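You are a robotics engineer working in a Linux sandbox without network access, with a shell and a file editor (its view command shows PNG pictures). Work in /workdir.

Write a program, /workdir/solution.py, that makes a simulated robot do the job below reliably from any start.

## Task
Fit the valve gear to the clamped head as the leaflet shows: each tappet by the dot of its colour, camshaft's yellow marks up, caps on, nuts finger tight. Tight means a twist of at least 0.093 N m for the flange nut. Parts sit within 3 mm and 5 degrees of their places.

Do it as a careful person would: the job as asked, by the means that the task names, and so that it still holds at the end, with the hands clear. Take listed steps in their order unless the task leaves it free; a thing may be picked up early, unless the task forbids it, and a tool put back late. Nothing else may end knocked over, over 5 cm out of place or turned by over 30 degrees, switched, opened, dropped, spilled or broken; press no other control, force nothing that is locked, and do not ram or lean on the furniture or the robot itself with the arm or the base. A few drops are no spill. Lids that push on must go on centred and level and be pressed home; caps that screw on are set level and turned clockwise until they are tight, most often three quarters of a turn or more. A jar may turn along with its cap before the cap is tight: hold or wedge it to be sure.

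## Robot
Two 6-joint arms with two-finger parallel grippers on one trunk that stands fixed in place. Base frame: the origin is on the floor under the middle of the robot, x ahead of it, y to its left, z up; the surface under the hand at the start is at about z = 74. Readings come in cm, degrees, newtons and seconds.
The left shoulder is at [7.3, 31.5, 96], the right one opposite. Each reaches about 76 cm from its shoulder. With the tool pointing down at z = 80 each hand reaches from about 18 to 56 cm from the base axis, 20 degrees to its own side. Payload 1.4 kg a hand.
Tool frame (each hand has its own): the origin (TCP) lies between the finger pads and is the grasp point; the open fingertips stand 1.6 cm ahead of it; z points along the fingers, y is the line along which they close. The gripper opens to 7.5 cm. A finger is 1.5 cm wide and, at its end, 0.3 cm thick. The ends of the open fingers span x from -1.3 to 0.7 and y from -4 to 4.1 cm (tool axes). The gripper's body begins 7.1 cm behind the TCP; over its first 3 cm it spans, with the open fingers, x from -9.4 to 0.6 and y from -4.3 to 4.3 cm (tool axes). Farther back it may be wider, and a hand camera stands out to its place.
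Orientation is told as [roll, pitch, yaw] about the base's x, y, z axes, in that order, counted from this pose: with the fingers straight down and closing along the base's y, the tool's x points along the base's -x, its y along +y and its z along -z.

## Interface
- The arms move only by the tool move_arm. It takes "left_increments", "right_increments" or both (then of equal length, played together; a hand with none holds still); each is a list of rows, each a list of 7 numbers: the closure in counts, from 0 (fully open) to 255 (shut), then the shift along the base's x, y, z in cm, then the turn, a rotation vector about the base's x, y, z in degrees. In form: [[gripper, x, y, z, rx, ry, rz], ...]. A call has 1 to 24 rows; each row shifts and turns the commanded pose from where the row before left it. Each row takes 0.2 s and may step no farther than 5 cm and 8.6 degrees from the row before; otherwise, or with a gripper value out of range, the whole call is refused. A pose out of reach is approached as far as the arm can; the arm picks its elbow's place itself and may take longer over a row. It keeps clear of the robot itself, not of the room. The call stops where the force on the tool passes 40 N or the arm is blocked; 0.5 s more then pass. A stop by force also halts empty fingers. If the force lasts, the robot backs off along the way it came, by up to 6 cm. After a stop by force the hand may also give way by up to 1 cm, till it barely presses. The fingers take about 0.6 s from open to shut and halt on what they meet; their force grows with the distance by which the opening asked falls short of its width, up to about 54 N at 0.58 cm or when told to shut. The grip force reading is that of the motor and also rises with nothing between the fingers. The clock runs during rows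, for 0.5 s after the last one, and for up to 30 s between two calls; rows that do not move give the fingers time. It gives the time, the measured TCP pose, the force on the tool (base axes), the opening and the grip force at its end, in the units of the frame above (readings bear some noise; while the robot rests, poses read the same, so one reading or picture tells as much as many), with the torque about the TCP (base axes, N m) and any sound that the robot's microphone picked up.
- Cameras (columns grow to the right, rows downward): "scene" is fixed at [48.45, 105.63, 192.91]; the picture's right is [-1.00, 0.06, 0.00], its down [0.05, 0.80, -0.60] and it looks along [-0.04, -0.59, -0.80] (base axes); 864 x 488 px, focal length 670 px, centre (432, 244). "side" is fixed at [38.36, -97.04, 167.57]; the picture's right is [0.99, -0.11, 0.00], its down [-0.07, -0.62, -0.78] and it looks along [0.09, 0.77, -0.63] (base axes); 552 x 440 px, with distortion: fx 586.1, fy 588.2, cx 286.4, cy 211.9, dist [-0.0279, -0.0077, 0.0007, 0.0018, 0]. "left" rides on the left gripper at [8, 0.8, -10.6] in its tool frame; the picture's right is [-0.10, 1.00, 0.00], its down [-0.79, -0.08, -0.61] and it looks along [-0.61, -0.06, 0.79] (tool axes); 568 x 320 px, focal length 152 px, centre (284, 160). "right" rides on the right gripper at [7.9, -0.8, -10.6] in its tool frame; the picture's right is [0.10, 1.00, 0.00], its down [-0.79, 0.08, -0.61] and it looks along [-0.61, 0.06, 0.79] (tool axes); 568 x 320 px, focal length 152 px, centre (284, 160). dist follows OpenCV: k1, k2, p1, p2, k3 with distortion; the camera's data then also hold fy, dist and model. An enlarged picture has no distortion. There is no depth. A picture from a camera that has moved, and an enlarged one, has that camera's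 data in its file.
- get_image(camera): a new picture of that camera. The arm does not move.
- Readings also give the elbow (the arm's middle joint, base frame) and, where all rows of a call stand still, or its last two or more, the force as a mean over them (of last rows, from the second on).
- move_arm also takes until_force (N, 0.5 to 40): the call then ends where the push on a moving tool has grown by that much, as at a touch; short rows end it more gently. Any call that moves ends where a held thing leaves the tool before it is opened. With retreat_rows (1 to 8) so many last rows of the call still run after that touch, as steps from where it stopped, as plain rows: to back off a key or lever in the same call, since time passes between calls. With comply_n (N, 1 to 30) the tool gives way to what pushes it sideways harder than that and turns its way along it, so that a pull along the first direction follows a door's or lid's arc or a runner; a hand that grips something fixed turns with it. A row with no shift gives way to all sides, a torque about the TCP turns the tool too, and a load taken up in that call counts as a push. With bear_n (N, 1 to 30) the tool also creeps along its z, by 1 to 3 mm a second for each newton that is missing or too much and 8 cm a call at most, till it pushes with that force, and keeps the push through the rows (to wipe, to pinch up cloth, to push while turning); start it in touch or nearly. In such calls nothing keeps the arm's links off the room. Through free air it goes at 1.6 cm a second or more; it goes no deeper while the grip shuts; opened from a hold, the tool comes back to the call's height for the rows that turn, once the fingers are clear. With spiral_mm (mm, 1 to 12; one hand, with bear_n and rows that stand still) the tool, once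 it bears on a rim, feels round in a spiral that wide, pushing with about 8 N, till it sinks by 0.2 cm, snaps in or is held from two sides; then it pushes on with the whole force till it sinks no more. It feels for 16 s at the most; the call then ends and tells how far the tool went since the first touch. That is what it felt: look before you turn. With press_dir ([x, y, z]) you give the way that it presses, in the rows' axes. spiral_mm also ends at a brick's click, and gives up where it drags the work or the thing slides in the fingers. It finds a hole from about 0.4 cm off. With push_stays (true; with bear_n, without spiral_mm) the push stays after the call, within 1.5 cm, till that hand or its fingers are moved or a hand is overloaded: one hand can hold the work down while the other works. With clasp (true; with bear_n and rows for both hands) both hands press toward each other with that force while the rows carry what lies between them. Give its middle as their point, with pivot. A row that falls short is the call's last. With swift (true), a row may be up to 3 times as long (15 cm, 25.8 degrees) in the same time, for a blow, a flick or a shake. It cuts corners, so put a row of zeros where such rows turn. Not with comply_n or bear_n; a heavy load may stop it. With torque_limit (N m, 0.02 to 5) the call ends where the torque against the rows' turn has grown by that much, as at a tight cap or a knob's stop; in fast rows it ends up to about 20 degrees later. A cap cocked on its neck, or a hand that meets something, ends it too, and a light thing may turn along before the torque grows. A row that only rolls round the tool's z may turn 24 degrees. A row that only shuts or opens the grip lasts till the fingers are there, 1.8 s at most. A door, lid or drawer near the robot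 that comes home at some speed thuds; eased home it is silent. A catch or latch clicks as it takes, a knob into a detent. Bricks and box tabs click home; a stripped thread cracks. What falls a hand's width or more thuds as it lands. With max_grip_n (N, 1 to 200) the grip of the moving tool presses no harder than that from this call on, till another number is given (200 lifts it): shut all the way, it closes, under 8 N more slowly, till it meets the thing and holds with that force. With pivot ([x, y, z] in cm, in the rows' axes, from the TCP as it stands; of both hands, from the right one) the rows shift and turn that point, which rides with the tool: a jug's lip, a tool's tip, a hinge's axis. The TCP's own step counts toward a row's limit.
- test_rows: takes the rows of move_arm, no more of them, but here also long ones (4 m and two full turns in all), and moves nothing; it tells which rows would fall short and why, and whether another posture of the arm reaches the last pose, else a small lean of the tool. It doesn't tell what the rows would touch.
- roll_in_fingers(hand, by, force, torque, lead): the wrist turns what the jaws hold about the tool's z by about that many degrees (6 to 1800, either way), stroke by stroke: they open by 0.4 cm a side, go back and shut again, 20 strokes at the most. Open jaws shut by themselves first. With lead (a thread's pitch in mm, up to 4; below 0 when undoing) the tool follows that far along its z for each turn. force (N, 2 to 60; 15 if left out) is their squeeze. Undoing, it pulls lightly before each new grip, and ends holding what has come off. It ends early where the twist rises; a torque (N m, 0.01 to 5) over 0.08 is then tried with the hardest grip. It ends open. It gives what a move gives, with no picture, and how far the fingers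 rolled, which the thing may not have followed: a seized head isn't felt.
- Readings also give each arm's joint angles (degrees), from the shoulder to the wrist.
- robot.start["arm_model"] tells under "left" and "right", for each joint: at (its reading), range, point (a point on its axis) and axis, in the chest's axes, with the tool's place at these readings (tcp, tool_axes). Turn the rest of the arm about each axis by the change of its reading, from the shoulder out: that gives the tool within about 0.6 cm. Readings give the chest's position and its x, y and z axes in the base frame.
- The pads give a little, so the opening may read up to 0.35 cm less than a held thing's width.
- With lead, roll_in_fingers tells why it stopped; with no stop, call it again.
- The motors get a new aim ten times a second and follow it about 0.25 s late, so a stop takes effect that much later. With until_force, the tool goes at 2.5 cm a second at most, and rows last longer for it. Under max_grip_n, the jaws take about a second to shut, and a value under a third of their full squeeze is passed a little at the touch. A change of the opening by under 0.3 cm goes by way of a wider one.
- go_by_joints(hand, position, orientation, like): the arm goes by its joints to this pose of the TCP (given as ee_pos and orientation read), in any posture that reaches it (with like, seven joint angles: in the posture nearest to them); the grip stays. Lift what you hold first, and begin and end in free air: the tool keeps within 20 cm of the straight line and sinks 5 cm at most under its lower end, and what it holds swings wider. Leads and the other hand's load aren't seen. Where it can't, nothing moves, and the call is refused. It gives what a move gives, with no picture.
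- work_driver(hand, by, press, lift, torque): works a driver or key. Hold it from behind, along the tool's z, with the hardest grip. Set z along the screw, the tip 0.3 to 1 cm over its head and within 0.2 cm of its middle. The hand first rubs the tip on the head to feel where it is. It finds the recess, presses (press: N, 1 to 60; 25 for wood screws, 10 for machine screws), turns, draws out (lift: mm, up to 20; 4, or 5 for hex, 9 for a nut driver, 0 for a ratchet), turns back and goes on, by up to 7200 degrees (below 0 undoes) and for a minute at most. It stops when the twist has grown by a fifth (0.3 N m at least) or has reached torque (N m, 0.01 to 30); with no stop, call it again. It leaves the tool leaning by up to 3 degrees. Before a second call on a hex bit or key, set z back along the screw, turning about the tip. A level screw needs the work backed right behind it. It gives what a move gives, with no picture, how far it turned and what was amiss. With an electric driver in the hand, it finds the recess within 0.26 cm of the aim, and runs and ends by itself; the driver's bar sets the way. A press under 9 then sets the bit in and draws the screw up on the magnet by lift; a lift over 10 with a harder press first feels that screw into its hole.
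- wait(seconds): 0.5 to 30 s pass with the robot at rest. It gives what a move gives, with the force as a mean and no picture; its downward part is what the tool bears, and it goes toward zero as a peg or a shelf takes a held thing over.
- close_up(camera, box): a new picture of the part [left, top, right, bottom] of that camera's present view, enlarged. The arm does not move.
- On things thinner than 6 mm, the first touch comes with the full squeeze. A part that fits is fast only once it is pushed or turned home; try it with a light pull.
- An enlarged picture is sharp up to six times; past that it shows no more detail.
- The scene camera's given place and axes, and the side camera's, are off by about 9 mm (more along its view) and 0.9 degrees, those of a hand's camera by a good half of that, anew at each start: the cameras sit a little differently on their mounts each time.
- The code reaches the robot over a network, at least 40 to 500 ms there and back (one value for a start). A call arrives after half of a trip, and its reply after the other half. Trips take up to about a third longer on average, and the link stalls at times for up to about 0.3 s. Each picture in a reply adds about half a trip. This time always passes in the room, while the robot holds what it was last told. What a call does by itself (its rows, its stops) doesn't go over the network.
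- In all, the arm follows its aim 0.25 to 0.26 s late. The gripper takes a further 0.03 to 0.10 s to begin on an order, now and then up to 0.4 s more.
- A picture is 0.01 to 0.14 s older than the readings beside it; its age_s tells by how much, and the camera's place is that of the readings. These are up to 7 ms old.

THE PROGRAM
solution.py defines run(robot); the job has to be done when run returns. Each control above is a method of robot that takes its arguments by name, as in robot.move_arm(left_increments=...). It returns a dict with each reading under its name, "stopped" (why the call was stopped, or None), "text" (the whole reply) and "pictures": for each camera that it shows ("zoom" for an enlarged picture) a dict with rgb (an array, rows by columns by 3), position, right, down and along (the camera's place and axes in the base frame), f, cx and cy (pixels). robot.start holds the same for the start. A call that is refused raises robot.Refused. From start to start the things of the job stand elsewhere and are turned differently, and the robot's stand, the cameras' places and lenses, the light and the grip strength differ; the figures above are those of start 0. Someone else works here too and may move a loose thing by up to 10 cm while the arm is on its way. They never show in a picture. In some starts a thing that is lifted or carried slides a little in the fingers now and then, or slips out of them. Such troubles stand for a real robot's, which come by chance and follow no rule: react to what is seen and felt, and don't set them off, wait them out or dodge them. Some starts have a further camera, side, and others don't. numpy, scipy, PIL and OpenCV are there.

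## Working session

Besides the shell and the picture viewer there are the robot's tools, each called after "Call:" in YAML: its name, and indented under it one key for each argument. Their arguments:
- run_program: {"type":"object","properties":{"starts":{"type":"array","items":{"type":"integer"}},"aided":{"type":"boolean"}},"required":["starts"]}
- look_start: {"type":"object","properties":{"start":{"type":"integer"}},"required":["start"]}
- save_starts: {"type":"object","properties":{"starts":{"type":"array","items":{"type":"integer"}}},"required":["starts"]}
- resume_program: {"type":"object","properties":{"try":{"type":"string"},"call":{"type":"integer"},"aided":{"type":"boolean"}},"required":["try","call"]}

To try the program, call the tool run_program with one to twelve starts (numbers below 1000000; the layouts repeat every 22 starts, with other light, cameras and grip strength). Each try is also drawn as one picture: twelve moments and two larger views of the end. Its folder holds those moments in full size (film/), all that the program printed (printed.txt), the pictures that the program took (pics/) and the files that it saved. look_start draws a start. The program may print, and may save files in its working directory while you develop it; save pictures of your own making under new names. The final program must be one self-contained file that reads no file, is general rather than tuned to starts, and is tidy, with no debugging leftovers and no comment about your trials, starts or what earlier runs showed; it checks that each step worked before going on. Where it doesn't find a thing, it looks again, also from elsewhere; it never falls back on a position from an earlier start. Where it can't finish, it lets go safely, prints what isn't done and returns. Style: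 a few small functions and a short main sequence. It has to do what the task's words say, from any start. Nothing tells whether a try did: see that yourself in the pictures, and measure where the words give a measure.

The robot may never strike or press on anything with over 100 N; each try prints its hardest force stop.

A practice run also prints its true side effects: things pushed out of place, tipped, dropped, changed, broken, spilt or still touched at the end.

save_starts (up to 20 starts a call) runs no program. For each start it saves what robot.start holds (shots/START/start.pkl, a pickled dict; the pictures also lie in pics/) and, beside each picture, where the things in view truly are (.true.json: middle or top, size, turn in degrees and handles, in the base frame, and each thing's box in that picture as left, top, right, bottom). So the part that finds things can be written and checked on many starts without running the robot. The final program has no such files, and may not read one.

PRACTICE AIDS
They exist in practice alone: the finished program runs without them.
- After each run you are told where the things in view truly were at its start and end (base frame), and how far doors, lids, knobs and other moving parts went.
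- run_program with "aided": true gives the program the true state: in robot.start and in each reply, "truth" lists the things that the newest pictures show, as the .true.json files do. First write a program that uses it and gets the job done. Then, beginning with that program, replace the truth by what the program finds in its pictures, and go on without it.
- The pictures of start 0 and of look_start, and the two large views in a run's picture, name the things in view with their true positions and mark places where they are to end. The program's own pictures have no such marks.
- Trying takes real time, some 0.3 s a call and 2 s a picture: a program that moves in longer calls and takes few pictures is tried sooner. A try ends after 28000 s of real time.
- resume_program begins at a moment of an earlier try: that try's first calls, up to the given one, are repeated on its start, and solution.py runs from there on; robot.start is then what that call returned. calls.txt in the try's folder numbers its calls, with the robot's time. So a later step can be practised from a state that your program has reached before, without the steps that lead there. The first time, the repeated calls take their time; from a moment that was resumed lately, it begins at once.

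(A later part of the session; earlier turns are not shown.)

```bash
cd /workdir; cat src/a_geo.py src/b_kin.py src/c_shapes.py
```

```text
"""Fits tappets, camshaft, caps and nuts to the clamped cylinder head.

Lengths are in cm and angles in degrees. The world frame is the head's own: its origin lies on the
bench under the head's middle, y runs along the bores away from the red fork, and z points up.
Every picture is placed in that frame by the dots and bolt holes on the head's deck.
"""
from contextlib import suppress
from functools import cached_property, lru_cache
from itertools import product

import cv2
import numpy as np
from numpy.linalg import inv, norm
from scipy.optimize import differential_evolution, least_squares
from scipy.spatial import ConvexHull
from scipy.spatial.transform import Rotation

# ---------------------------------------------------------------- dimensions

BENCH_IN_BASE = 74.0
DECK = 8.1
BORES = np.array([-16.0, -11.9, -6.7, -2.6, 2.6, 6.7, 11.9, 16.0])
DOTS = np.array([(-3.0, y, DECK) for y in BORES])
BOLT_HOLES = np.array([(x, y, DECK) for x in (-4.8, 4.8) for y in (-16.6, -9.3, -3, 3, 9.3, 16.6)])
PEDESTALS = (0.0, -19.5, 19.5)
TAPPET_SEAT, BEARING = DECK - 1.7, DECK + 2.9
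STUD_X, STUD_TOP = 2.7, DECK + 5.85
X, Y, Z = np.eye(3)


# ---------------------------------------------------------------- poses

def unit(v):
    return v / norm(v, axis=-1, keepdims=True)


def turn(vectors):
    """The rotation matrices of rotation vectors."""
    vectors = np.array(vectors, float)
    return Rotation.from_rotvec(vectors.reshape(-1, 3), degrees=True).as_matrix().reshape(vectors.shape + (3,))


def turn_of(frames):
    vectors = Rotation.from_matrix(frames[..., :3, :3].reshape(-1, 3, 3)).as_rotvec(degrees=True)
    return vectors.reshape(frames.shape[:-2] + (3,))


def pose(position=(0, 0, 0), rotation=np.eye(3)):
    """Frames as 4 x 4 matrices. Like the functions below, it takes one or a whole stack."""
    frames = np.zeros(np.broadcast_shapes(np.shape(position)[:-1], rotation.shape[:-2]) + (4, 4))
    frames[..., :3, :3], frames[..., :3, 3], frames[..., 3, 3] = rotation[..., :3, :3], position, 1
    return frames


def raised(frames, height):
    return pose(np.multiply.outer(height, Z)) @ frames


def backed(tools, distance):
    """Tool frames drawn up and a little back along the fingers, without moving the way that these close."""
    return pose(distance * unit(Z - tools[..., 2:3, 1] * tools[..., :3, 1] - 0.3 * tools[..., :3, 2])) @ tools


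def turned(vectors):
    return pose(rotation=turn(vectors))


def levelled(frame):
    """The frame with its z straight up."""
    return pose(frame[:3, 3], turn(np.degrees(np.arctan2(frame[1, 0] - frame[0, 1], frame[0, 0] + frame[1, 1])) * Z))


def frame_of(step):
    """The frame of six numbers: a shift and a rotation vector."""
    return pose(step[..., :3], turn(step[..., 3:]))


def step_of(frames):
    return np.concatenate([frames[..., :3, 3], turn_of(frames)], -1)


def carry(frames, points):
    shifts = frames[:3, 3] if frames.ndim == 2 else frames[..., None, :3, 3]
    return np.asarray(points, float) @ np.swapaxes(frames[..., :3, :3], -1, -2) + shifts


def gap(a, b):
    """Distance and angle between frames."""
    step = step_of(inv(a) @ b)
    return norm(step[..., :3], axis=-1), norm(step[..., 3:], axis=-1)


def angle_between(a, b):
    return np.degrees(np.arccos(np.clip((unit(a) * unit(b)).sum(-1), -1, 1)))


def combinations(*values):
    """Every way to take one value from each list, a row each."""
    return np.stack(np.meshgrid(*values, indexing="ij"), -1).reshape(-1, len(values)).astype(float)


def spread(reach, step):
    return np.arange(-reach, reach + step / 2, step)


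# ---------------------------------------------------------------- pictures

class View:
    """A picture, its camera's frame, and the shapes with their frames that screen things from it."""

    def __init__(self, picture):
        self.rgb = picture["rgb"].astype(np.float32)
        self.f, self.centre = picture["f"], np.array([picture["cx"], picture["cy"]])
        self.size = np.array(self.rgb.shape[1::-1])
        u, _, v = np.linalg.svd(np.array([picture[axis] for axis in ("right", "down", "along")]).T)
        self.frame, self.screens = pose(picture["position"], u @ v), []
        shades = np.log(self.rgb + 20) @ np.float32([[0.33, 1.2, -0.7], [0.34, 0, 1.4], [0.33, -1.2, -0.7]])
        self.shades = {0: cv2.GaussianBlur(shades, (0, 0), 0.8)}

    @property
    def eye(self):
        return self.frame[:3, 3]

    def project(self, points, frame=None):
        local = carry(inv(self.frame if frame is None else frame), points)
        return self.centre + self.f * local[..., :2] / np.maximum(local[..., 2:], 1e-3)

    def at_height(self, pixels, height):
        flat = (np.asarray(pixels, float) - self.centre) / self.f
        rays = np.concatenate([flat, np.ones_like(flat[..., :1])], -1) @ self.frame[:3, :3].T
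        return self.eye + rays * (height - self.eye[2]) / np.minimum(rays[..., 2:], -1e-3)

    def pixel_at(self, points):
        """The size of a pixel at about these points."""
        return np.mean(np.abs((points - self.eye) @ self.frame[:3, 2])) / self.f

    def holds(self, pixels, border=3):
        return ((pixels > border) & (pixels < self.size - border)).all(-1)

    def shows(self, points, swell=0.08):
        shown = self.holds(self.project(points))
        for shape, frame in self.screens:
            shown[shown] = ~shape.hides(frame, self.eye, points[shown], swell)
        return shown

    def softened(self, length, points):
        """Brightness and hue, blurred by about this length at those points."""
        level = int(max(0, round(2 * np.log2(length / self.pixel_at(points)))))
        if level not in self.shades:
            self.shades[level] = cv2.GaussianBlur(self.shades[0], (0, 0), 0.8 * 2 ** (level / 2))
        return self.shades[level]

    def colours(self, pixels, image=None):
        """The colours at a two-dimensional array of pixel places."""
        places = np.clip(pixels - 0.5, -9, 9999).astype(np.float32)
        return cv2.remap(self.rgb if image is None else image, places, None, cv2.INTER_LINEAR,
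                         borderMode=cv2.BORDER_REPLICATE)

    def plan(self, xs, ys, height, image=None):
        """The picture as it lies on a level plane, rows along x and columns along y."""
        return self.colours(self.project(combinations(xs, ys, [height]).reshape(len(xs), len(ys), 3)), image)


def greenness(rgb):
    return (rgb[..., 1] - (rgb[..., 0] + rgb[..., 2]) / 2) / (rgb.sum(-1) / 3 + 25)


def peak(scores):
    """The place of a score map's highest value, to a fraction of a cell, and that value."""
    at = np.array(np.unravel_index(scores.argmax(), scores.shape))
    if (at == 0).any() or (at == np.array(scores.shape) - 1).any():
        return at.astype(float), 0.0
    top = scores[tuple(at)]
    before, after = (np.array([scores[tuple(at + way * step)] for step in np.eye(2, dtype=int)]) for way in (-1, 1))
    return at + 0.5 * (before - after) / np.minimum(before + after - 2 * top, -1e-9), top


# ---------------------------------------------------------------- placing a camera by the head

def disc_scores(view, cell, margin):
    """How much each spot of the deck looks like a bolt hole and like a dot, and the spots' x and y."""
    xs, ys = np.arange(-6 - margin, 6 + margin, cell), np.arange(-18 - margin, 18 + margin, cell)
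    deck = view.plan(xs, ys, DECK)
    maps = []
    for image, radius, half, least in ((np.log(deck.max(-1) + 20), 0.5, 0.75, 0.06), (greenness(deck), 0.7, 0.8, 0.04)):
        n = int(round(half / cell))
        distance = np.hypot(*np.mgrid[-n:n + 1, -n:n + 1]) * cell
        disc = np.clip((distance - radius) / 0.12, -0.5, 0.5).astype(np.float32)
        disc = (disc - disc.mean()) / disc.std() / disc.size
        box = (2 * n + 1,) * 2
        contrast = np.sqrt(np.maximum(cv2.blur(image ** 2, box) - cv2.blur(image, box) ** 2, least ** 2))
        maps.append(cv2.filter2D(image, -1, disc) / contrast)
    return maps, xs, ys


def deck_marks(view, reach, least):
    """The deck's discs found within reach of where the view expects them: their places and their pixels."""
    cell = 0.05 if reach < 0.5 else 0.1
    maps, xs, ys = disc_scores(view, cell, reach + 0.3)
    n = int(round(reach / cell))
    places, pixels = [], []
    for scores, discs in zip(maps, (BOLT_HOLES, DOTS)):
        for disc in discs:
            i, j = np.abs(xs - disc[0]).argmin() - n, np.abs(ys - disc[1]).argmin() - n
            at, score = peak(scores[i:i + 2 * n + 1, j:j + 2 * n + 1])
            pixel = view.project([xs[i] + at[0] * cell, ys[j] + at[1] * cell, DECK])
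            if score > least and view.holds(pixel, 4):
                places.append(disc)
                pixels.append(pixel)
    return np.reshape(places, (-1, 3)), np.reshape(pixels, (-1, 2))


def slide_onto_deck(view, reach):
    """Shifts and turns the view's camera to where the deck's discs match best."""
    maps, xs, ys = disc_scores(view, 0.1, reach + 5)
    maps = [cv2.GaussianBlur(cv2.dilate(np.maximum(m - 0.5, 0), np.ones((7, 7))), (0, 0), 2)[::2, ::2].copy() for m in maps]
    cell, n = 0.2, int(reach / 0.2)
    steps = combinations([0], [0], spread(3, 1.5), spread(6, 3), spread(6, 3), spread(8, 2))
    moves = pose(DECK * Z) @ frame_of(steps) @ pose(-DECK * Z)
    totals = np.zeros((len(moves), 2 * n + 1, 2 * n + 1), np.float32)
    for scores, discs in zip(maps, (BOLT_HOLES, DOTS)):
        seen = view.at_height(view.project(carry(moves, discs)), DECK)[..., :2]
        corners = np.clip(np.round((seen - (xs[0], ys[0])) / cell) - n, 0, np.array(scores.shape) - 2 * n - 1)
        for total, places in zip(totals, corners.astype(int)):
            for i, j in places:
                total += scores[i:i + 2 * n + 1, j:j + 2 * n + 1]
    best, i, j = np.unravel_index(totals.argmax(), totals.shape)
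    view.frame = inv(pose([(i - n) * cell, (j - n) * cell, 0]) @ moves[best]) @ view.frame


def place_view(view, doubt):
    """Corrects the view's frame by the deck; doubt is how far off the deck may seem. Returns the marks used."""
    guess = view.frame
    if doubt > 1:
        slide_onto_deck(view, doubt)
    slack = np.array([doubt] * 3 + [2 * doubt] * 3)
    for reach, least, noise in ((0.9, 0.65, 0.15), (0.6, 0.7, 0.06), (0.3, 0.8, 0.02), (0.2, 0.8, 0.012))[doubt <= 1:]:
        places, pixels = deck_marks(view, reach, least)
        if len(places) < 4:
            break
        scale = norm(places - view.eye, axis=1, keepdims=True) / view.f

        so_far = step_of(inv(guess) @ view.frame)

        def misses(more):
            off = (view.project(places, guess @ frame_of(so_far + more)) - pixels) * scale / noise
            return np.r_[off.ravel(), (so_far + more) / slack]

        fit = least_squares(misses, np.zeros(6), loss="cauchy", f_scale=2)
        view.frame = guess @ frame_of(so_far + fit.x)
        good = norm(fit.fun[:-6].reshape(-1, 2), axis=1) < 5
    else:
        if good.sum() >= 5 and np.ptp(places[good, 0]) > 1:
            return places[good], pixels[good]
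    view.frame = guess
    return None
# ---------------------------------------------------------------- the arms' geometry

DOWN = np.diag([-1.0, 1.0, -1.0, 1.0])
SHOULDERS = {"left": np.array([6.0, 30.0, 96.0]), "right": np.array([6.0, -30.0, 96.0])}
UPPER_ARM, FOREARM, ELBOW_BEND, WRIST, HAND, CRANK = 26.4, 25.22, 13.77, 7.4, 16.63, 4.4
JOINT_AXES = np.array([Z, Y, Y, Y, -X, Z])
JOINT_STEPS = np.array([0 * X, 2 * X, UPPER_ARM * Z, FOREARM * Z, WRIST * Z, 0 * Z])
JOINT_ZEROS = np.array([0, 0, -ELBOW_BEND, ELBOW_BEND, 0, 0])
JOINT_RANGE = np.array([[-100, -45, 23, -85, -82, -115], [100, 112, 160, 85, 82, 115]])
HAND_MIDDLE = (-CRANK, 0, 4 - HAND)
STIFFNESS = np.radians([8000, 8000, 8000, 1000, 1000, 1000])  # N cm a degree


def joints_for(tools):
    """Joint angles for tool frames given from the shoulder. Out of reach, the elbow comes out straight."""
    along, across = tools[..., :3, 2], tools[..., :3, 0]
    wrist = tools[..., :3, 3] - HAND * along - CRANK * across
    swing = np.arctan2(wrist[..., 1], wrist[..., 0])
    out = np.stack([np.cos(swing), np.sin(swing), 0 * swing], -1)
    aside = np.cross(Z, out)
    pitch = np.arctan2((along * out).sum(-1), along[..., 2]) % (2 * np.pi)
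    r = (wrist * out).sum(-1) - WRIST * np.sin(pitch) - 2
    h = wrist[..., 2] - WRIST * np.cos(pitch)
    bend = np.arccos(np.clip((r ** 2 + h ** 2 - UPPER_ARM ** 2 - FOREARM ** 2) / (2 * UPPER_ARM * FOREARM), -1, 1))
    lift = np.arctan2(r, h) - np.arctan2(FOREARM * np.sin(bend), UPPER_ARM + FOREARM * np.cos(bend))
    elbow = bend + np.radians(ELBOW_BEND)
    unrolled = np.cross(aside, np.sin(pitch)[..., None] * out + np.cos(pitch)[..., None] * Z)
    roll = np.arctan2((across * np.cross(along, unrolled)).sum(-1), (across * unrolled).sum(-1))
    lean = np.arcsin(np.clip((along * aside).sum(-1), -1, 1))
    return np.degrees(np.stack([swing, lift, elbow, pitch - lift - elbow, lean, roll], -1))


def links(joints):
    """The frames of the six joints and of the tool, from the shoulder."""
    steps = pose(JOINT_STEPS, turn(JOINT_AXES * (joints + JOINT_ZEROS)[..., None]))
    frames = [steps[..., 0, :, :]]
    for i in range(1, 6):
        frames.append(frames[-1] @ steps[..., i, :, :])
    return frames + [frames[-1] @ pose([CRANK, 0, HAND])]


def torques(joints, point, force):
    """The torques on the joints, in N cm, of a force at this point of the tool frame."""
    frames = links(joints)
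    place = (frames[-1] @ [*point, 1])[..., :3]
    return np.stack([np.cross(frame[..., :3, :3] @ axis, place - frame[..., :3, 3]) @ force
                     for frame, axis in zip(frames, JOINT_AXES)], -1)


# ---------------------------------------------------------------- shapes

class Shape:
    """Convex pieces, and lines drawn on them as (points, the way they face). Points are spread along all edges."""

    def __init__(self, pieces, lines=(), spacing=0.2):
        hulls = [ConvexHull(piece) for piece in pieces]
        self.pieces = [(hull.points[hull.vertices], np.unique(hull.equations.round(4), axis=0)) for hull in hulls]
        edges = [(a, b, facing, facing) for line, facing in lines for a, b in zip(line, line[1:])]
        for hull in hulls:
            for i, k in np.argwhere(hull.neighbors > np.arange(hull.nsimplex)[:, None]):
                faces = hull.equations[[i, hull.neighbors[i, k]], :3]
                if faces[0] @ faces[1] < 0.9999:
                    edges.append((*hull.points[np.delete(hull.simplices[i], k)], *faces))
        edges = np.array(edges, float)
        counts = np.maximum(np.round(norm(edges[:, 1] - edges[:, 0], axis=1) / spacing), 1).astype(int)
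        edges = np.repeat(edges, counts, axis=0)
        self.steps = (edges[:, 1] - edges[:, 0]) / np.repeat(counts, counts)[:, None]
        self.points = edges[:, 0] + self.steps * np.concatenate([np.arange(n) + 0.5 for n in counts])[:, None]
        self.faces = edges[:, 2:]
        bends = angle_between(edges[:, 2], edges[:, 3])
        self.sharp = (bends > 25) | (bends < 0.1)

    def box(self, frame, margin):
        """The corners of a box round the shape at this frame."""
        return carry(frame, block(*np.c_[self.points.min(0) - margin, self.points.max(0) + margin]))

    def hides(self, frame, eye, points, swell):
        """Which points lie behind this shape, grown by swell, as seen from the eye."""
        eye, points = carry(inv(frame), eye), carry(inv(frame), points)
        hidden = np.zeros(len(points), bool)
        for _, planes in self.pieces:
            slopes = (points - eye) @ planes[:, :3].T + 1e-9
            crossings = (swell - eye @ planes[:, :3].T - planes[:, 3]) / slopes
            enters = np.where(slopes < 0, crossings, 0).max(1)
            hidden |= enters < np.where(slopes > 0, crossings, 1).min(1, initial=1)
        return hidden


def block(xs, ys, zs):
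    return combinations(xs, ys, zs)


def ring(radius, centre=(0, 0, 0), sides=40):
    """A level polygon round a circle, with its first corner repeated at the end."""
    angles = np.linspace(0, 2 * np.pi, sides + 1)
    return np.c_[np.cos(angles), np.sin(angles), 0 * angles] * radius / np.cos(np.pi / sides) + centre


def lathed(*profile, centre=(0, 0), sides=40):
    """An upright round piece from pairs of radius and height."""
    return np.vstack([ring(radius, (*centre, z), sides)[1:] for radius, z in profile])


def along_y(piece):
    return piece @ turn(-90 * X).T


FINGER_PROFILE = np.array([(1.6, -0.75, 0.29), (-1.1, -3.4, 0.76), (-2.4, -4.8, 1.3), (-3.5, -6.8, 1.76),
                           (-4.6, -9.4, 2.8), (-7.0, -9.4, 2.8)])  # z, back edge, thickness
TIP, FINGER_FRONT = 1.6, 0.6
FINGERTIP = block((FINGER_PROFILE[0, 1], FINGER_FRONT), [0], [TIP])
PALM = block((-9.4, 0.6), (-4.5, 4.5), (-6, -10))


@lru_cache
def hand_shape(opening):
    rungs = [block((back, FINGER_FRONT), (opening / 2, opening / 2 + thickness), [z])
             for z, back, thickness in FINGER_PROFILE]
    pieces = [np.vstack(rungs[a:b]) * (1, side, 1) for a, b in ((0, 2), (1, 4), (3, 6)) for side in (-1, 1)]
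    return Shape(pieces + [PALM], spacing=9)


def finger_outline(opening):
    """The edges of the fingers that the hand's camera sees against the background."""
    lines = [[(FINGER_FRONT, thickness, z) for z, _, thickness in FINGER_PROFILE[[0, 1, 3]]]]
    lines += [[(FINGER_FRONT, 0.03, TIP), (FINGER_FRONT, 0.17, TIP)]]
    lines += [[(-1.1, 0.01, 1.24), (-3.4, 0.1, -1.64)]] * (opening > 3.5)
    return Shape([], [((line + Y * opening / 2) * (1, side, 1), X - Z) for line in lines for side in (-1, 1)])


TAPPET = Shape([lathed((1.5, 0), (1.55, 0.05), (1.55, 0.84), (1.5, 0.9)),
                lathed((1.5, 0.9), (1.55, 1.15), (1.55, 2.55), (1.5, 2.6))])
CAP = Shape([block((-3.8, 3.8), (-0.9, 0.9), (0, 2))], [(ring(0.45, (x, 0, 2), 16), Z) for x in (-STUD_X, STUD_X)])
NUT = Shape([lathed((0.85, 0), (0.85, 0.18), sides=24), lathed((0.65, 0.2), (0.65, 1.34), sides=6)],
            [(ring(0.425, 1.34 * Z, 16), Z)], spacing=0.15)

LOBES = [along_y(np.vstack([lathed((1.58, y - 0.65), (1.58, y + 0.65), sides=24),
                            lathed((0.95, y - 0.65), (0.95, y + 0.65), centre=(0, -1.33), sides=16)])) @ turn(nose * Y).T
         for y, nose in zip(BORES, (135, -135, -45, -135, 135, 45, -45, 45))]
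YELLOW_MARKS = [block((-0.45, 0.45), (-23.2, -21.45), [1.1]), block((-0.4, 0.4), (20.9, 21.85), [2.1])]
CAMSHAFT = Shape(LOBES + [along_y(lathed(*profile, sides=24)) for profile in (
    ((1.19, -21.3), (1.19, 20.45)), ((1.69, 18.03), (1.69, 18.28), (1.4, 18.5)), ((1.6, 20.45), (2.08, 20.9), (2.08, 21.85)))]
    + [block((-0.55, 0.55), (-23.35, -21.3), (-1.1, 1.1))], [(mark[[0, 1, 3, 2, 0]], Z) for mark in YELLOW_MARKS], spacing=0.4)
REST_MIDDLE, REST_PLATE, ON_REST = -17 * X, 0.5, 3.95
REST = Shape([block((-2.9, 2.9), (-12, 12), (0, REST_PLATE))]
             + [block((-2.4, 2.4), np.array([8.6, 10]) * end, (0, 4.6)) for end in (-1, 1)]
             + [block((-2.5, 2.5), np.array([10, 11.7]) * end, (0, 1.1)) for end in (-1, 1)], spacing=9)
SHEET = block((0, 0.4), (-20.7, 20.7), (0, 30)) @ turn(30 * Y).T + 0.4 * Z
LEAFLET = Shape([SHEET], spacing=1)
LEAFLET_STAND = Shape([SHEET, block((0, 19.7), (-20.7, 20.7), (0, 0.4)),
                       np.vstack([block((0, 19), (-14.5, 14.5), [0]), block([13], (-14.5, 14.5), [22])])], spacing=99)
TRUNK = Shape([block((-8, 17), (-44, 44), (80, 87))] + [lathed((5.5, 87), (5.5, 101), centre=shoulder[:2], sides=8)
                                                        for shoulder in SHOULDERS.values()], spacing=99)

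POSTS = [block(xs, (-0.9, 0.9), (DECK - BEARING, 0)) for xs in ((-3.8, -1.2), (1.2, 3.8))]
SADDLE = block((-1.2, 1.2), (-0.9, 0.9), (DECK - BEARING, -1.2))
STUDS, STUD_ENDS = ([lathed((0.4, low), (0.4, STUD_TOP - BEARING - 0.1), (0.3, STUD_TOP - BEARING), centre=(x, 0), sides=12)
                     for x in (-STUD_X, STUD_X)] for low in (0, 2))
PEDESTAL, CAPPED = Shape(POSTS + STUDS), Shape([CAP.pieces[0][0]] + STUD_ENDS)
HEAD = Shape([block((-7.3, 7.3), (-21, 21), (0, DECK)), block((-7.9, 7.9), (-19, 19), (0, DECK - 1)),
              block((-2.3, 2.3), (-23, -21), (4, DECK + 4.1))]
             + [block((x - 1.2, x + 1.2), (-23.6, 23.6), (0, 1.6)) for x in (-4.8, 4.8)]
             + [block((x - 0.45, x + 0.45), (-20, 20), (DECK, DECK + 0.5)) for x in (-6.6, 6.6)]
             + [piece + (0, y, BEARING) for y in PEDESTALS for piece in POSTS + [SADDLE] + STUDS], spacing=9)


# ---------------------------------------------------------------- fitting a shape to a picture

def edges_seen(view, shape, frame):
    """The shape's edges as the view shows them: points, the ways across them, and their lengths in the picture."""
    rays = unit(shape.points - carry(inv(frame), view.eye))
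    front = (rays[:, None] * shape.faces).sum(-1) < 0
    seen = np.flatnonzero(np.where(shape.sharp, front.any(1), front[:, 0] != front[:, 1]))
    points = carry(frame, shape.points[seen])
    shown = view.shows(points) & ~shape.hides(frame, view.eye, points, -0.02)
    across = np.cross(rays[seen], shape.steps[seen])[shown] @ frame[:3, :3].T
    return points[shown], unit(across), norm(across, axis=1)


def strength(change):
    """How much a change of colour looks like an edge, from 0 to 1."""
    squared = (change ** 2).sum(-1)
    return squared / (squared + 0.12 ** 2)


def search_shape(sights, frame, steps, cell, pivot):
    """The step about the pivot that lays the shape best on the pictures' edges. A sight is a view and a shape."""
    scores = np.zeros(len(steps))
    for view, shape in sights:
        points, across, lengths = (part[::2] for part in edges_seen(view, shape, frame))
        if len(points):
            image = view.softened(0.5 * cell, points)
            moves = pivot @ frame_of(steps) @ inv(pivot)
            inner, outer = (view.colours(view.project(carry(moves, points + way * cell * across)), image)
                            for way in (-0.7, 0.7))
            scores = scores + np.sqrt(norm(inner - outer, axis=-1)) @ lengths
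    return steps[np.argmax(scores)]


def edges_near(view, shape, frame, offsets):
    """For each edge point that the view shows, how strong an edge lies at each of these offsets across it."""
    points, across, lengths = edges_seen(view, shape, frame)
    if not len(points):
        return points, across, lengths, np.zeros((0, len(offsets)))
    image = view.softened(offsets[1] - offsets[0], points)
    width = max(offsets[1] - offsets[0], view.pixel_at(points)) * 1.5
    inner, outer = (view.colours(view.project(points[:, None] + across[:, None] * (offsets + way)[:, None]), image)
                    for way in (-width, width))
    found = strength(inner - outer)
    crests = (found > np.roll(found, 1, 1)) & (found >= np.roll(found, -1, 1))
    crests[:, [0, -1]] = False
    return points, across, lengths, found * crests


def fit_shape(sights, guess, slack, pivot=None, steps=None, cell=0.12):
    """Fits a shape to pictures. slack tells how far it may shift and turn in the pivot's axes; steps are tried first.

    Returns its frame and the share of its edges that the pictures bear out.
    """
    pivot = guess if pivot is None else pivot
    step = np.zeros(6) if steps is None else search_shape(sights, guess, steps, cell, pivot)
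    stiffness = 1 / np.maximum(slack, 1e-4) ** 2
    finest = max(0.02, 0.7 * min(view.pixel_at(guess[:3, 3]) for view, _ in sights))
    for blur in np.geomspace(max(cell, finest), finest, 4):
        anchor, offsets = pivot @ frame_of(step), np.linspace(-3.5, 3.5, 41) * blur
        points, across, lengths, found = map(np.concatenate, zip(
            *(edges_near(view, shape, anchor @ inv(pivot) @ guess, offsets) for view, shape in sights)))
        if len(points) < 8:
            return guess, 0.0
        across = across @ anchor[:3, :3]
        effects = np.c_[across, np.radians(np.cross(carry(inv(anchor), points), across))]
        change = np.zeros(6)
        for _ in range(8):
            votes = found * np.exp(-0.5 * ((offsets - (effects @ change)[:, None]) / blur) ** 2)
            votes *= (lengths / (votes.sum(1) + 0.15) / blur ** 2)[:, None]
            change = np.linalg.solve(effects.T * votes.sum(1) @ effects + np.diag(stiffness),
                                     effects.T @ votes @ offsets - stiffness * step)
        step = step_of(frame_of(step) @ frame_of(change))
    borne_out = (found * (np.abs(offsets - (effects @ change)[:, None]) < 2 * blur)).max(1)
    return pivot @ frame_of(step) @ inv(pivot) @ guess, borne_out @ lengths / lengths.sum()
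```

```bash
cd /workdir; cat src/d_arm.py
```

```text
# ---------------------------------------------------------------- an arm with its hand and camera

FULL_OPENING = 7.5
BITE = np.array([-0.1, 0, 1.0])
ERROR_SLACK = np.array([[3, 3, 1, 1, 1, 1], [1, 1, 1, 4, 3, 3], [0.02, 0.02, 0.02, 0.06, 0.12, 0.02],
                        [0.1, 0.1, 0.1, 0.3, 0.3, 0.3]])  # of stand, joint zeros, sag per cm of lever, and hand
FRICTION_LAG = np.array([0.15, 0.28, 0.15, 0.17, 0.2, 0.2])
SIGHT_SLACK = np.array([0.06, 0.06, 0.06, 0.15, 0.15, 0.15])


class Mishap(Exception):
    """A step that didn't work."""


def close_up(robot, camera, lens, points, widest=1.0):
    """An enlarged picture round these points. The lens is a whole view of that camera, put in its present place."""
    pixels = np.clip(lens.project(points), 0, lens.size)
    size = lens.size * np.clip((np.ptp(pixels, axis=0) / lens.size).max(), 1 / 6, widest)
    corner = np.clip((pixels.min(0) + pixels.max(0) - size) / 2, 0, lens.size - size)
    return View(robot.close_up(camera=camera, box=[*corner.tolist(), *(corner + size).tolist()])["pictures"]["zoom"])


def paced(corners, pace):
    """Joint angles, one a row, that lead through these at up to pace cm a row, more slowly near both ends."""
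    fine = np.vstack([*np.linspace(corners[:-1], corners[1:], 8, endpoint=False, axis=1), corners[-1]])
    tools = links(fine)[-1]
    shifts, turns = gap(tools[:-1], tools[1:])
    from_end = np.minimum(shifts.cumsum(), shifts.sum() - shifts.cumsum())
    clock = np.r_[0, np.maximum(shifts / np.minimum(pace, 1 + 0.5 * from_end), turns / 7).cumsum()]
    ticks = np.linspace(0, clock[-1], int(clock[-1]) + 3)
    return np.stack([np.interp(ticks, clock, joint) for joint in fine.T], 1)


class Arm:
    """Moves one hand in the world frame. Each look at the deck teaches it how its readings differ from the truth.

    held is the frame of its part in the tool frame, and width how wide that is between the fingers. Another arm that
    holds the same part belongs to its team and moves along.
    """

    def __init__(self, robot, side):
        self.robot, self.side, self.stand = robot, side, pose(SHOULDERS[side])
        self.part, self.held, self.width, self.team, self.parked = None, None, 0.0, [self], False
        self.errors, self.trim, self.sights = np.zeros((4, 6)), np.zeros(6), []
        self.note(robot.start)
        self.closure, self.load, self.aim, self.lead = 0, 0.0, self.joints, np.zeros(6)
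        self.lens = View(robot.start["pictures"][side])
        self.mount = self.told_mount = inv(pose(SHOULDERS[side]) @ links(self.joints)[-1]) @ self.lens.frame

    def note(self, reply):
        rotation = Rotation.from_euler("xyz", reply[self.side + "_orientation"], degrees=True).as_matrix()
        self.joints = joints_for(pose(np.array(reply[self.side + "_ee_pos"]) - SHOULDERS[self.side], rotation) @ DOWN)
        self.opening, self.force = reply[self.side + "_opening"], np.array(reply[self.side + "_force"])

    # ---- where the tool truly is

    def modelled(self, joints, errors):
        stand, zeros, sag, hand = errors.reshape(4, 6)
        return self.stand @ frame_of(stand) @ links(joints + zeros + sag * torques(joints, HAND_MIDDLE, Z))[-1] @ frame_of(hand)

    def tools_at(self, joints):
        """The tool's true frames at these readings: the model, trimmed near the place of the latest look."""
        latest = self.sights[-1][0] if self.sights else self.joints
        nearness = np.exp(-(((joints - latest) / (15, 20, 30, 40, 40, 120)) ** 2).sum(-1, keepdims=True))
        return self.modelled(joints, self.errors) @ frame_of(nearness * self.trim)

    def joints_at(self, tools):
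        """The readings at which the tool truly has these frames."""
        to_shoulder = inv(self.stand @ frame_of(self.errors[0]))
        joints = ideal = joints_for(to_shoulder @ tools)
        for _ in range(2):
            joints = joints + ideal - joints_for(to_shoulder @ self.tools_at(joints))
        return joints

    @property
    def tool(self):
        return self.tools_at(self.joints)

    def learn(self, view):
        """Fits the model anew to all views that the deck has placed."""
        self.sights.append((self.joints, view.frame))
        joints, cameras = map(np.array, zip(*self.sights))
        from_seen = self.mount @ inv(cameras)

        def misses(errors):
            off = step_of(from_seen @ self.modelled(joints, errors)) / SIGHT_SLACK
            return np.r_[off.ravel(), errors / ERROR_SLACK.ravel()]

        self.errors = least_squares(misses, self.errors.ravel(), x_scale=ERROR_SLACK.ravel(), max_nfev=3).x.reshape(4, 6)
        self.trim = step_of(inv(self.modelled(self.joints, self.errors)) @ view.frame @ inv(self.mount))

    # ---- looking

    def aim_lens(self):
        self.lens.frame = self.tool @ self.mount
        self.lens.screens = [(hand_shape(round(arm.opening, 1)), arm.tool) for arm in self.team]

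    def look(self, points, screens=(), widest=1.0):
        """A close-up of these points."""
        self.aim_lens()
        view = close_up(self.robot, self.side, self.lens, points, widest)
        self.joints = joints_for(pose(-SHOULDERS[self.side]) @ view.frame @ inv(self.told_mount))
        self.aim_lens()
        view.frame, view.screens = self.lens.frame, self.lens.screens + list(screens)
        return view

    def sight_deck(self, screens=(), doubt=0.4):
        """Corrects the model by a look at the deck. Returns that view, or None if too little of the deck shows."""
        self.aim_lens()
        self.lens.screens += screens
        marks = np.vstack([DOTS, BOLT_HOLES])
        marks = marks[self.lens.shows(marks + 0.15 * Z) & (angle_between(self.lens.eye - marks, Z) < 68)]
        if len(marks) < 5:
            return None
        nearest = marks[np.argsort(norm(marks - self.tool[:3, 3], axis=1))[:20 if doubt > 1 else 12]]
        view = self.look(np.vstack([nearest + (1 + doubt) * way for way in (X, -X, Y, -Y)]), screens, 0.7)
        if not place_view(view, doubt):
            return None
        self.learn(view)
        return view

    def find_fingers(self):
        """Corrects the camera's mount by the fingers' outlines. Tells how well they matched."""
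        sights = []
        for opening in (FULL_OPENING, 4.6, 2.2):
            self.set_opening(opening)
            view = self.look(carry(self.tool, block((-1, 1), (-5.6, 5.6), (-1, 2.5))))
            view.frame, view.screens = self.mount, []
            sights.append((view, finger_outline(self.opening)))
        steps = combinations(*[spread(1.35, 0.15)] * 3, [0], [0], [0])
        tool, match = fit_shape(sights, np.eye(4), [0.7] * 3 + [0.3] * 3, steps=steps, cell=0.15)
        self.mount = inv(tool) @ self.mount
        return match

    # ---- moving

    def play(self, aims, **how):
        """Sends the team's motors through these joint angles, by arm and row. Tells whether they ran to the end."""
        tools = links(np.concatenate([[[arm.aim] for arm in self.team], aims], 1))[-1]
        steps = np.concatenate([np.diff(tools[..., :3, 3], axis=1), turn_of(tools[:, 1:] @ inv(tools[:, :-1]))], -1)
        pieces = int((norm(steps.reshape(-1, 2, 3), axis=-1) / (4.8, 8.3)).max()) + 1
        steps = steps.repeat(pieces, 1) / pieces
        for first in range(0, steps.shape[1], 24):
            reply = self.robot.move_arm(**how, **{arm.side + "_increments": [[arm.closure, *step] for step in own.tolist()]
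                                                  for arm, own in zip(self.team, steps[:, first:first + 24])})
            for arm, own in zip(self.team, aims):
                arm.note(reply)
                arm.aim = arm.joints + arm.bend(arm.joints, -arm.force) if reply["stopped"] or "bear_n" in how else own[-1]
            if reply["stopped"]:
                return False
        return True

    @staticmethod
    def bend(joints, force):
        """How far the aim must lie beyond the joints for the hand to push with this force."""
        return torques(joints, BITE, force) / STIFFNESS

    def aims_along(self, path, push):
        """The aims that take the joints along the path against their friction, with the load and this push."""
        leads = [self.lead]
        for step in np.diff(path, axis=0):
            leads.append(np.clip(leads[-1] + 3 * step, -FRICTION_LAG, FRICTION_LAG))
        self.lead, aims = leads[-1], path + leads + self.bend(path, self.load * Z + push)
        return aims + np.maximum(1 - np.arange(len(aims)) / min(len(aims) - 1, 4), 0)[:, None] * (self.aim - aims[0])

    def follow(self, route, pace, push=None, rest=2):
        """Goes through a list of joint readings and rests for so many rows. Tells whether it got there.

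        A move in touch with something has a push, if only a zero one. After a free one, what it missed is learnt.
        """
        paths = [paced(np.vstack([self.joints, route]), pace)]
        for mate in self.team[1:]:
            path = mate.joints_at(self.tools_at(paths[0]) @ self.held @ inv(mate.held))
            paths.append(path + np.linspace(mate.joints - path[0], 0, len(path)))
        aims = np.array([arm.aims_along(path, 0 * Z if push is None else push) for arm, path in zip(self.team, paths)])
        done = self.play(np.pad(aims[:, 1:], ((0, 0), (0, rest), (0, 0)), "edge"))
        if done and push is None:
            for arm, path in zip(self.team, paths):
                arm.aim = arm.aim + 0.7 * (arm.joints - path[-1])
        return done

    def move(self, *tools, pace=1.0, **how):
        return self.follow(self.joints_at(np.array(tools)), pace, **how)

    def glide(self, tool, within, lift=raised):
        """Comes down to the frame in shrinking steps, each of which takes out what the last one missed."""
        up = (lift(tool, 1) - tool)[:3, 3]
        for attempt in range(4):
            if attempt:
                self.move(lift(tool, 0.5))
            for _ in range(7):
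                height = (self.tool - tool)[:3, 3] @ up
                wanted = max(0.55 * height - 0.12, 0)
                if height < 0.08:
                    break
                if not self.move(lift(tool, wanted)) or (self.tool - tool)[:3, 3] @ up > wanted + 0.9:
                    raise Mishap("something was in the hand's way")
            if norm(np.cross((self.tool - tool)[:3, 3], up)) < within * (1 + attempt / 3) and height > -0.12:
                break

    def feel_round(self):
        """Bears down lightly and feels round in a spiral till what the hand holds sinks in."""
        self.play([[self.aim] * 4], bear_n=5, spiral_mm=5, press_dir=[0, 0, -1])

    def set_opening(self, opening):
        for arm in self.team:
            arm.closure = int(round(255 * np.clip(1 - opening / FULL_OPENING, 0, 1)))
        return self.play([[arm.aim] for arm in self.team])
```

```bash
cd /workdir; cat src/e_find.py
```

```text
# ---------------------------------------------------------------- kinds of parts

PLAY = 1.4  # how much wider than a part the fingers open to come round it


def pinches(tilts, aside, depth):
    """Tool frames, tilted about the way the fingers close, whose x is aside at the origin and whose tips go past it by depth."""
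    return turned(-np.outer(tilts, Y)) @ DOWN @ pose(np.outer(depth - TIP, Z) - np.outer(aside, X))


def holds_at(low, tilts=np.arange(-20, 51, 5.0)):
    """Tool frames that bite on the z axis with the fingertips at the height low."""
    frames = pinches(tilts, BITE[0], TIP - BITE[2])
    return raised(frames, low - carry(frames, FINGERTIP)[..., 2].min(1))


def yaws(angles):
    return turned(np.outer(angles, Z))


def shaft_holds(rolls, tilts):
    """Holds across the camshaft's middle journal, from either end, with the fingers midway between the lobes."""
    holds = pose(np.outer(0.04 * (tilts - 25), X)) @ holds_at(-0.65, tilts)
    return np.vstack([turned(roll * Y) @ turned(end * Z) @ holds for roll in rolls for end in (-90, 90)])


def lobe_holds(ys):
    """Holds across the lobes at these places, leaning along their noses, which point away from the robot and down."""
    return np.vstack([pose(y * Y, turn(-lean * Y) @ turn(end * Z)) @ holds_at(-0.8, np.arange(0, 41, 5.0))
                      for y in ys for lean in (25, 30, 35) for end in (-90, 90)])


def stood(frames, shape):
    """These frames shifted so that the shape rests on the bench with its middle over the origin."""
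    points = carry(frames, shape.points)
    return pose(-points.min(-2) - np.ptp(points, axis=-2) / 2 * (1, 1, 0)) @ frames


class Kind:
    """What the job needs to know about one kind of part.

    It looks the same after each of its turns. It can be fitted in its firm holds; the others only serve to bring it
    to a better place. mouth is its height over its seat where it begins to go in, let_go where it may be let go,
    and ease how far the fingers open then. Its lies are the ways it can rest: upright, a quarter turn about y away
    from that, and a further quarter turn away.
    """

    def __init__(self, name, count, shape, width, height, period, firm, mouth, let_go, ease=0.7, falls=(), others=(), weight=0.0):
        self.name, self.count, self.shape, self.weight, self.height = name, count, shape, weight, height
        self.width, self.span, self.ease = width, width + PLAY, ease
        self.period, self.turns = period, yaws(np.arange(0, 360, period))
        self.holds, self.firm = np.vstack([*firm, *others]), sum(map(len, firm))
        self.mouth, self.let_go = mouth, let_go
        self.lies = np.array([np.eye(4)] + [stood(turned(fall), shape) for fall in falls])

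    def stance(self, frame):
        """The number of the lie that is nearest to this frame, and the level frame from which the part lies so."""
        stances = frame @ self.turns[:, None] @ inv(self.lies)
        way, lie = np.unravel_index(stances[..., 2, 2].argmax(), stances.shape[:2])
        return lie, levelled(stances[way, lie])

    def ways(self, lie):
        """The turns after which a part with this lie still has it."""
        return self.turns[(self.lies[lie] @ self.turns @ inv(self.lies[lie]))[:, 2, 2] > 0.999]

    def settled(self, frame):
        """The frame in which a small part comes to rest that is let go at this one, in touch with the ground."""
        lie, stance = self.stance(frame)
        return raised(stance, carry(frame, self.shape.points)[:, 2].min() - stance[2, 3]) @ self.lies[lie]


BLACK, SILVER = (Kind(colour + " tappet", 4, TAPPET, 3.1, 2.6, 10, [holds_at(1.4)], mouth=1.7, let_go=0.6, falls=(90 * Y, 180 * Y))
                 for colour in ("black", "silver"))
CAPS = Kind("cap", 3, CAP, 1.8, 2.0, 180, [pose(x * X) @ holds_at(0.8) for x in spread(2.6, 1.3)], mouth=2.95, let_go=1.4,
            falls=(90 * Y, 180 * Y, 90 * X))
NUTS = Kind("nut", 6, NUT, 1.3, 1.34, 60, [holds_at(0.55)], mouth=0.95, let_go=0, ease=PLAY, falls=(98 * Y, 180 * Y))
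SHAFT = Kind("camshaft", 1, CAMSHAFT, 2.4, 1.19, 360, [shaft_holds([0], np.arange(10, 31, 5))], mouth=2.4, let_go=0.8, ease=0.4,
             others=[shaft_holds(range(15, 360, 15), np.array([15, 25]))], weight=12.8)
KINDS = (BLACK, SILVER, SHAFT, CAPS, NUTS)
LOBE_WIDTH, LOBE_HOLDS = 3.25, {"left": lobe_holds([11.9]), "right": lobe_holds([-6.7, -16])}


# ---------------------------------------------------------------- finding things

def find_head(views):
    """The head's place in the base frame, by the two green strips on its deck, or None."""
    xs, ys = np.arange(20, 80, 0.5), np.arange(-60, 60, 0.5)
    across, along = np.meshgrid(spread(4, 0.5), spread(21, 0.5), indexing="ij")
    strips = ((np.abs(across) < 0.9) & (np.abs(along) > 1.2) & (np.abs(along) < 18)).astype(np.float32)
    found = []
    for view in views:
        green = (greenness(view.plan(xs, ys, BENCH_IN_BASE + DECK)) > 0.18).astype(np.float32)
        at, score = peak(cv2.filter2D(green, -1, (strips - strips.mean()) / strips.sum()))
        if score > 0.15:
            found.append((xs[0] + 0.5 * at[0] - DOTS[0, 0], ys[0] + 0.5 * at[1], BENCH_IN_BASE))
    return np.median(found, axis=0) if found else None


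def find_leaflet(views):
    """The frame of the leaflet, which stands behind the head."""
    guess = pose(18 * X)
    steps = combinations(spread(10, 1), spread(16, 1), [0], [0], [0], spread(24, 3))
    sights = [(view, LEAFLET) for view in views]
    frame = guess @ frame_of(search_shape(sights, guess, steps, 1.0, guess))
    return fit_shape(sights, frame, [2, 2, 0, 0, 0, 4], cell=1.0)[0]


def dot_shades(view):
    """How bright each dot is against the green strip beside it; not a number where the view doesn't show both."""
    beside = DOTS + np.outer(np.tile((1.3, -1.3), 4), Y)
    dots, strips = view.colours(view.project(np.array([DOTS, beside])))
    return np.where(view.shows(DOTS + 0.15 * Z) & (greenness(strips) > 0.15), dots[:, 1] / strips[:, 1], np.nan)


def outline(view, things, swell=0.0):
    """Which pixels show any of these shapes with their frames, grown by swell."""
    mask = np.zeros(view.rgb.shape[:2], np.uint8)
    for shape, frame in things:
        for corners, _ in shape.pieces:
            corners = carry(frame, corners)
            hull = cv2.convexHull(np.clip(view.project(corners), -9999, 9999).astype(np.int32))
            cv2.fillConvexPoly(mask, hull, 1)
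            cv2.polylines(mask, [hull], True, 1, int(min(2 * swell / view.pixel_at(corners), 60)) + 1)
    return mask > 0


def bench_and_brass(view):
    """Which pixels have the bench's blue, and which the yellow of the nuts and the camshaft's marks."""
    red, _, blue = cv2.split(cv2.GaussianBlur(view.rgb, (0, 0), 1.2))
    blueness = (blue - red) / (blue + red + 30)
    bench = np.median(blueness[blueness >= min(max(0.06, 0.7 * np.percentile(blueness, 85)), blueness.max())])
    return blueness > 0.6 * bench, blueness < bench - 0.37


def tappet_kind(view, frame):
    """A tappet's top may glare and its side mirrors the bench, so its darkest and brightest spots are taken together."""
    own = view.rgb[outline(view, [(TAPPET, frame)]) & ~outline(view, view.screens, 0.2), 1]
    if not len(own):
        return None
    shade = np.sqrt(np.percentile(own, (10, 90)).prod()) / np.median(view.rgb[bench_and_brass(view)[0], 1])
    return BLACK if shade < 0.58 else SILVER


def identify(view, blob, kinds, blobs, covered):
    """The kind and frame of the part that shows as this blob, one of the blobs that a mask holds, or None."""
    lengthwise = np.linalg.eigh(np.cov(view.at_height(blob, 1.7)[:, :2].T))[1][:, 1]
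    best, least = None, 0.55
    for kind in kinds:
        guess = pose(view.at_height(blob.mean(0), 0.7 * kind.height) * (1, 1, 0),
                     turn(np.degrees(np.arctan2(*lengthwise[::-1])) * Z))
        reach, swivel = 0.6 * kind.height, 24 * (kind.shape is not TAPPET)
        steps = combinations(*[spread(reach, reach / 6)] * 2, [0], [0], [0], spread(swivel, 6))
        frame, match = fit_shape([(view, kind.shape)], guess, [1, 1, 0, 0, 0, swivel], steps=steps, cell=reach / 6)
        points = carry(frame, kind.shape.points)
        if match > least and view.holds(view.project(points), 0).mean() > 0.9 and view.shows(points).mean() > 0.5:
            inside, near, around = (outline(view, [(kind.shape, frame)], swell) for swell in (0, 0.25, 0.8))
            around &= ~near & ~covered
            if blobs[inside].mean() > 0.25 and blobs[around].sum() < 0.3 * around.sum():
                best, least = (kind is SILVER and tappet_kind(view, frame) or kind, frame), match
    return best


def spot_parts(view):
    """The kinds and frames of the small parts that stand on the bench and aren't among the view's screens."""
    (bench, brass), covered = bench_and_brass(view), outline(view, view.screens, 0.4)
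    for kinds, blobs in (([NUTS], brass), ([SILVER, CAPS], ~bench & ~brass & ~covered)):
        blobs = cv2.morphologyEx(blobs.astype(np.uint8), cv2.MORPH_OPEN, np.ones((3, 3)))
        _, labels, boxes, middles = cv2.connectedComponentsWithStats(blobs)
        for label, place in enumerate(view.at_height(middles, 1.0)):
            pixel = view.pixel_at(place)
            clear = label and pixel < 0.16 and angle_between(view.eye - place, Z) < 62 and (np.abs(place[:2]) < (34, 66)).all()
            if clear and 0.3 < boxes[label, 4] * (pixel / kinds[0].height) ** 2 < 6:
                found = identify(view, np.argwhere(labels == label)[:, ::-1], kinds, blobs, covered)
                if found:
                    yield found


def yellow_marks(view, frame):
    """For each mark that a camshaft at this frame would show to the view, whether it is yellow there."""
    marks = carry(frame, np.mean(YELLOW_MARKS, axis=1) + 0.1 * Z)
    shown = view.shows(marks) & ~CAMSHAFT.hides(frame, view.eye, marks, 0) & (angle_between(view.eye - marks, frame[:3, 2]) < 65)
    brass = cv2.dilate(bench_and_brass(view)[1].astype(np.uint8), np.ones((5, 5)))
    return (view.colours(view.project(marks)[None], brass)[0] > 0)[shown]


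def row_of_lobes(view, axes):
    """Of these frames, shifted along their y, the one at which the picture is dark like the row of lobes."""
    ys = spread(32, 0.25)
    lobes = (np.abs(spread(17.5, 0.25)[:, None] - BORES).min(1) < 0.65).astype(np.float32)
    shades = np.where(outline(view, view.screens), np.log(120), view.shades[0][..., 0])
    rows = sum(view.colours(view.project(carry(axes, block([x], ys, [0.5]))), shades) for x in (-0.5, 0.5))
    scores = cv2.filter2D(rows, -1, (lobes.mean() - lobes)[None]) * (np.abs(ys) < 15)
    best, along = np.unravel_index(scores.argmax(), scores.shape)
    return axes[best] @ pose(ys[along] * Y)


def find_camshaft(view):
    """The camshaft's frame, on its rest or in front of the head, or None."""
    steps = combinations(spread(0.9, 0.3), spread(0.9, 0.3), [0], [0], [0], spread(2, 1))
    on_bench = frame_of(combinations(spread(10, 0.5) - 19, [0], [2], [0], [0], spread(30, 1.5)))
    for axis in (pose(REST_MIDDLE + ON_REST * Z), row_of_lobes(view, on_bench)):
        if view.shows(carry(axis, block([0], (-22, -20, 20, 22), [1]))).all():
            fits = [fit_shape([(view, CAMSHAFT)], axis @ turned(end * Z) @ turned(roll * Y), [1, 1, 0.3, 1, 15, 2], axis, steps, 0.3)
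                    for end in (0, 180) for roll in range(0, 360, 45)]
            scores = [match + (np.where(yellow_marks(view, frame), 0.04, -0.1).sum() if match > 0.55 else 0) for frame, match in fits]
            if max(scores) > 0.72:
                return fits[np.argmax(scores)][0]
    return None
```

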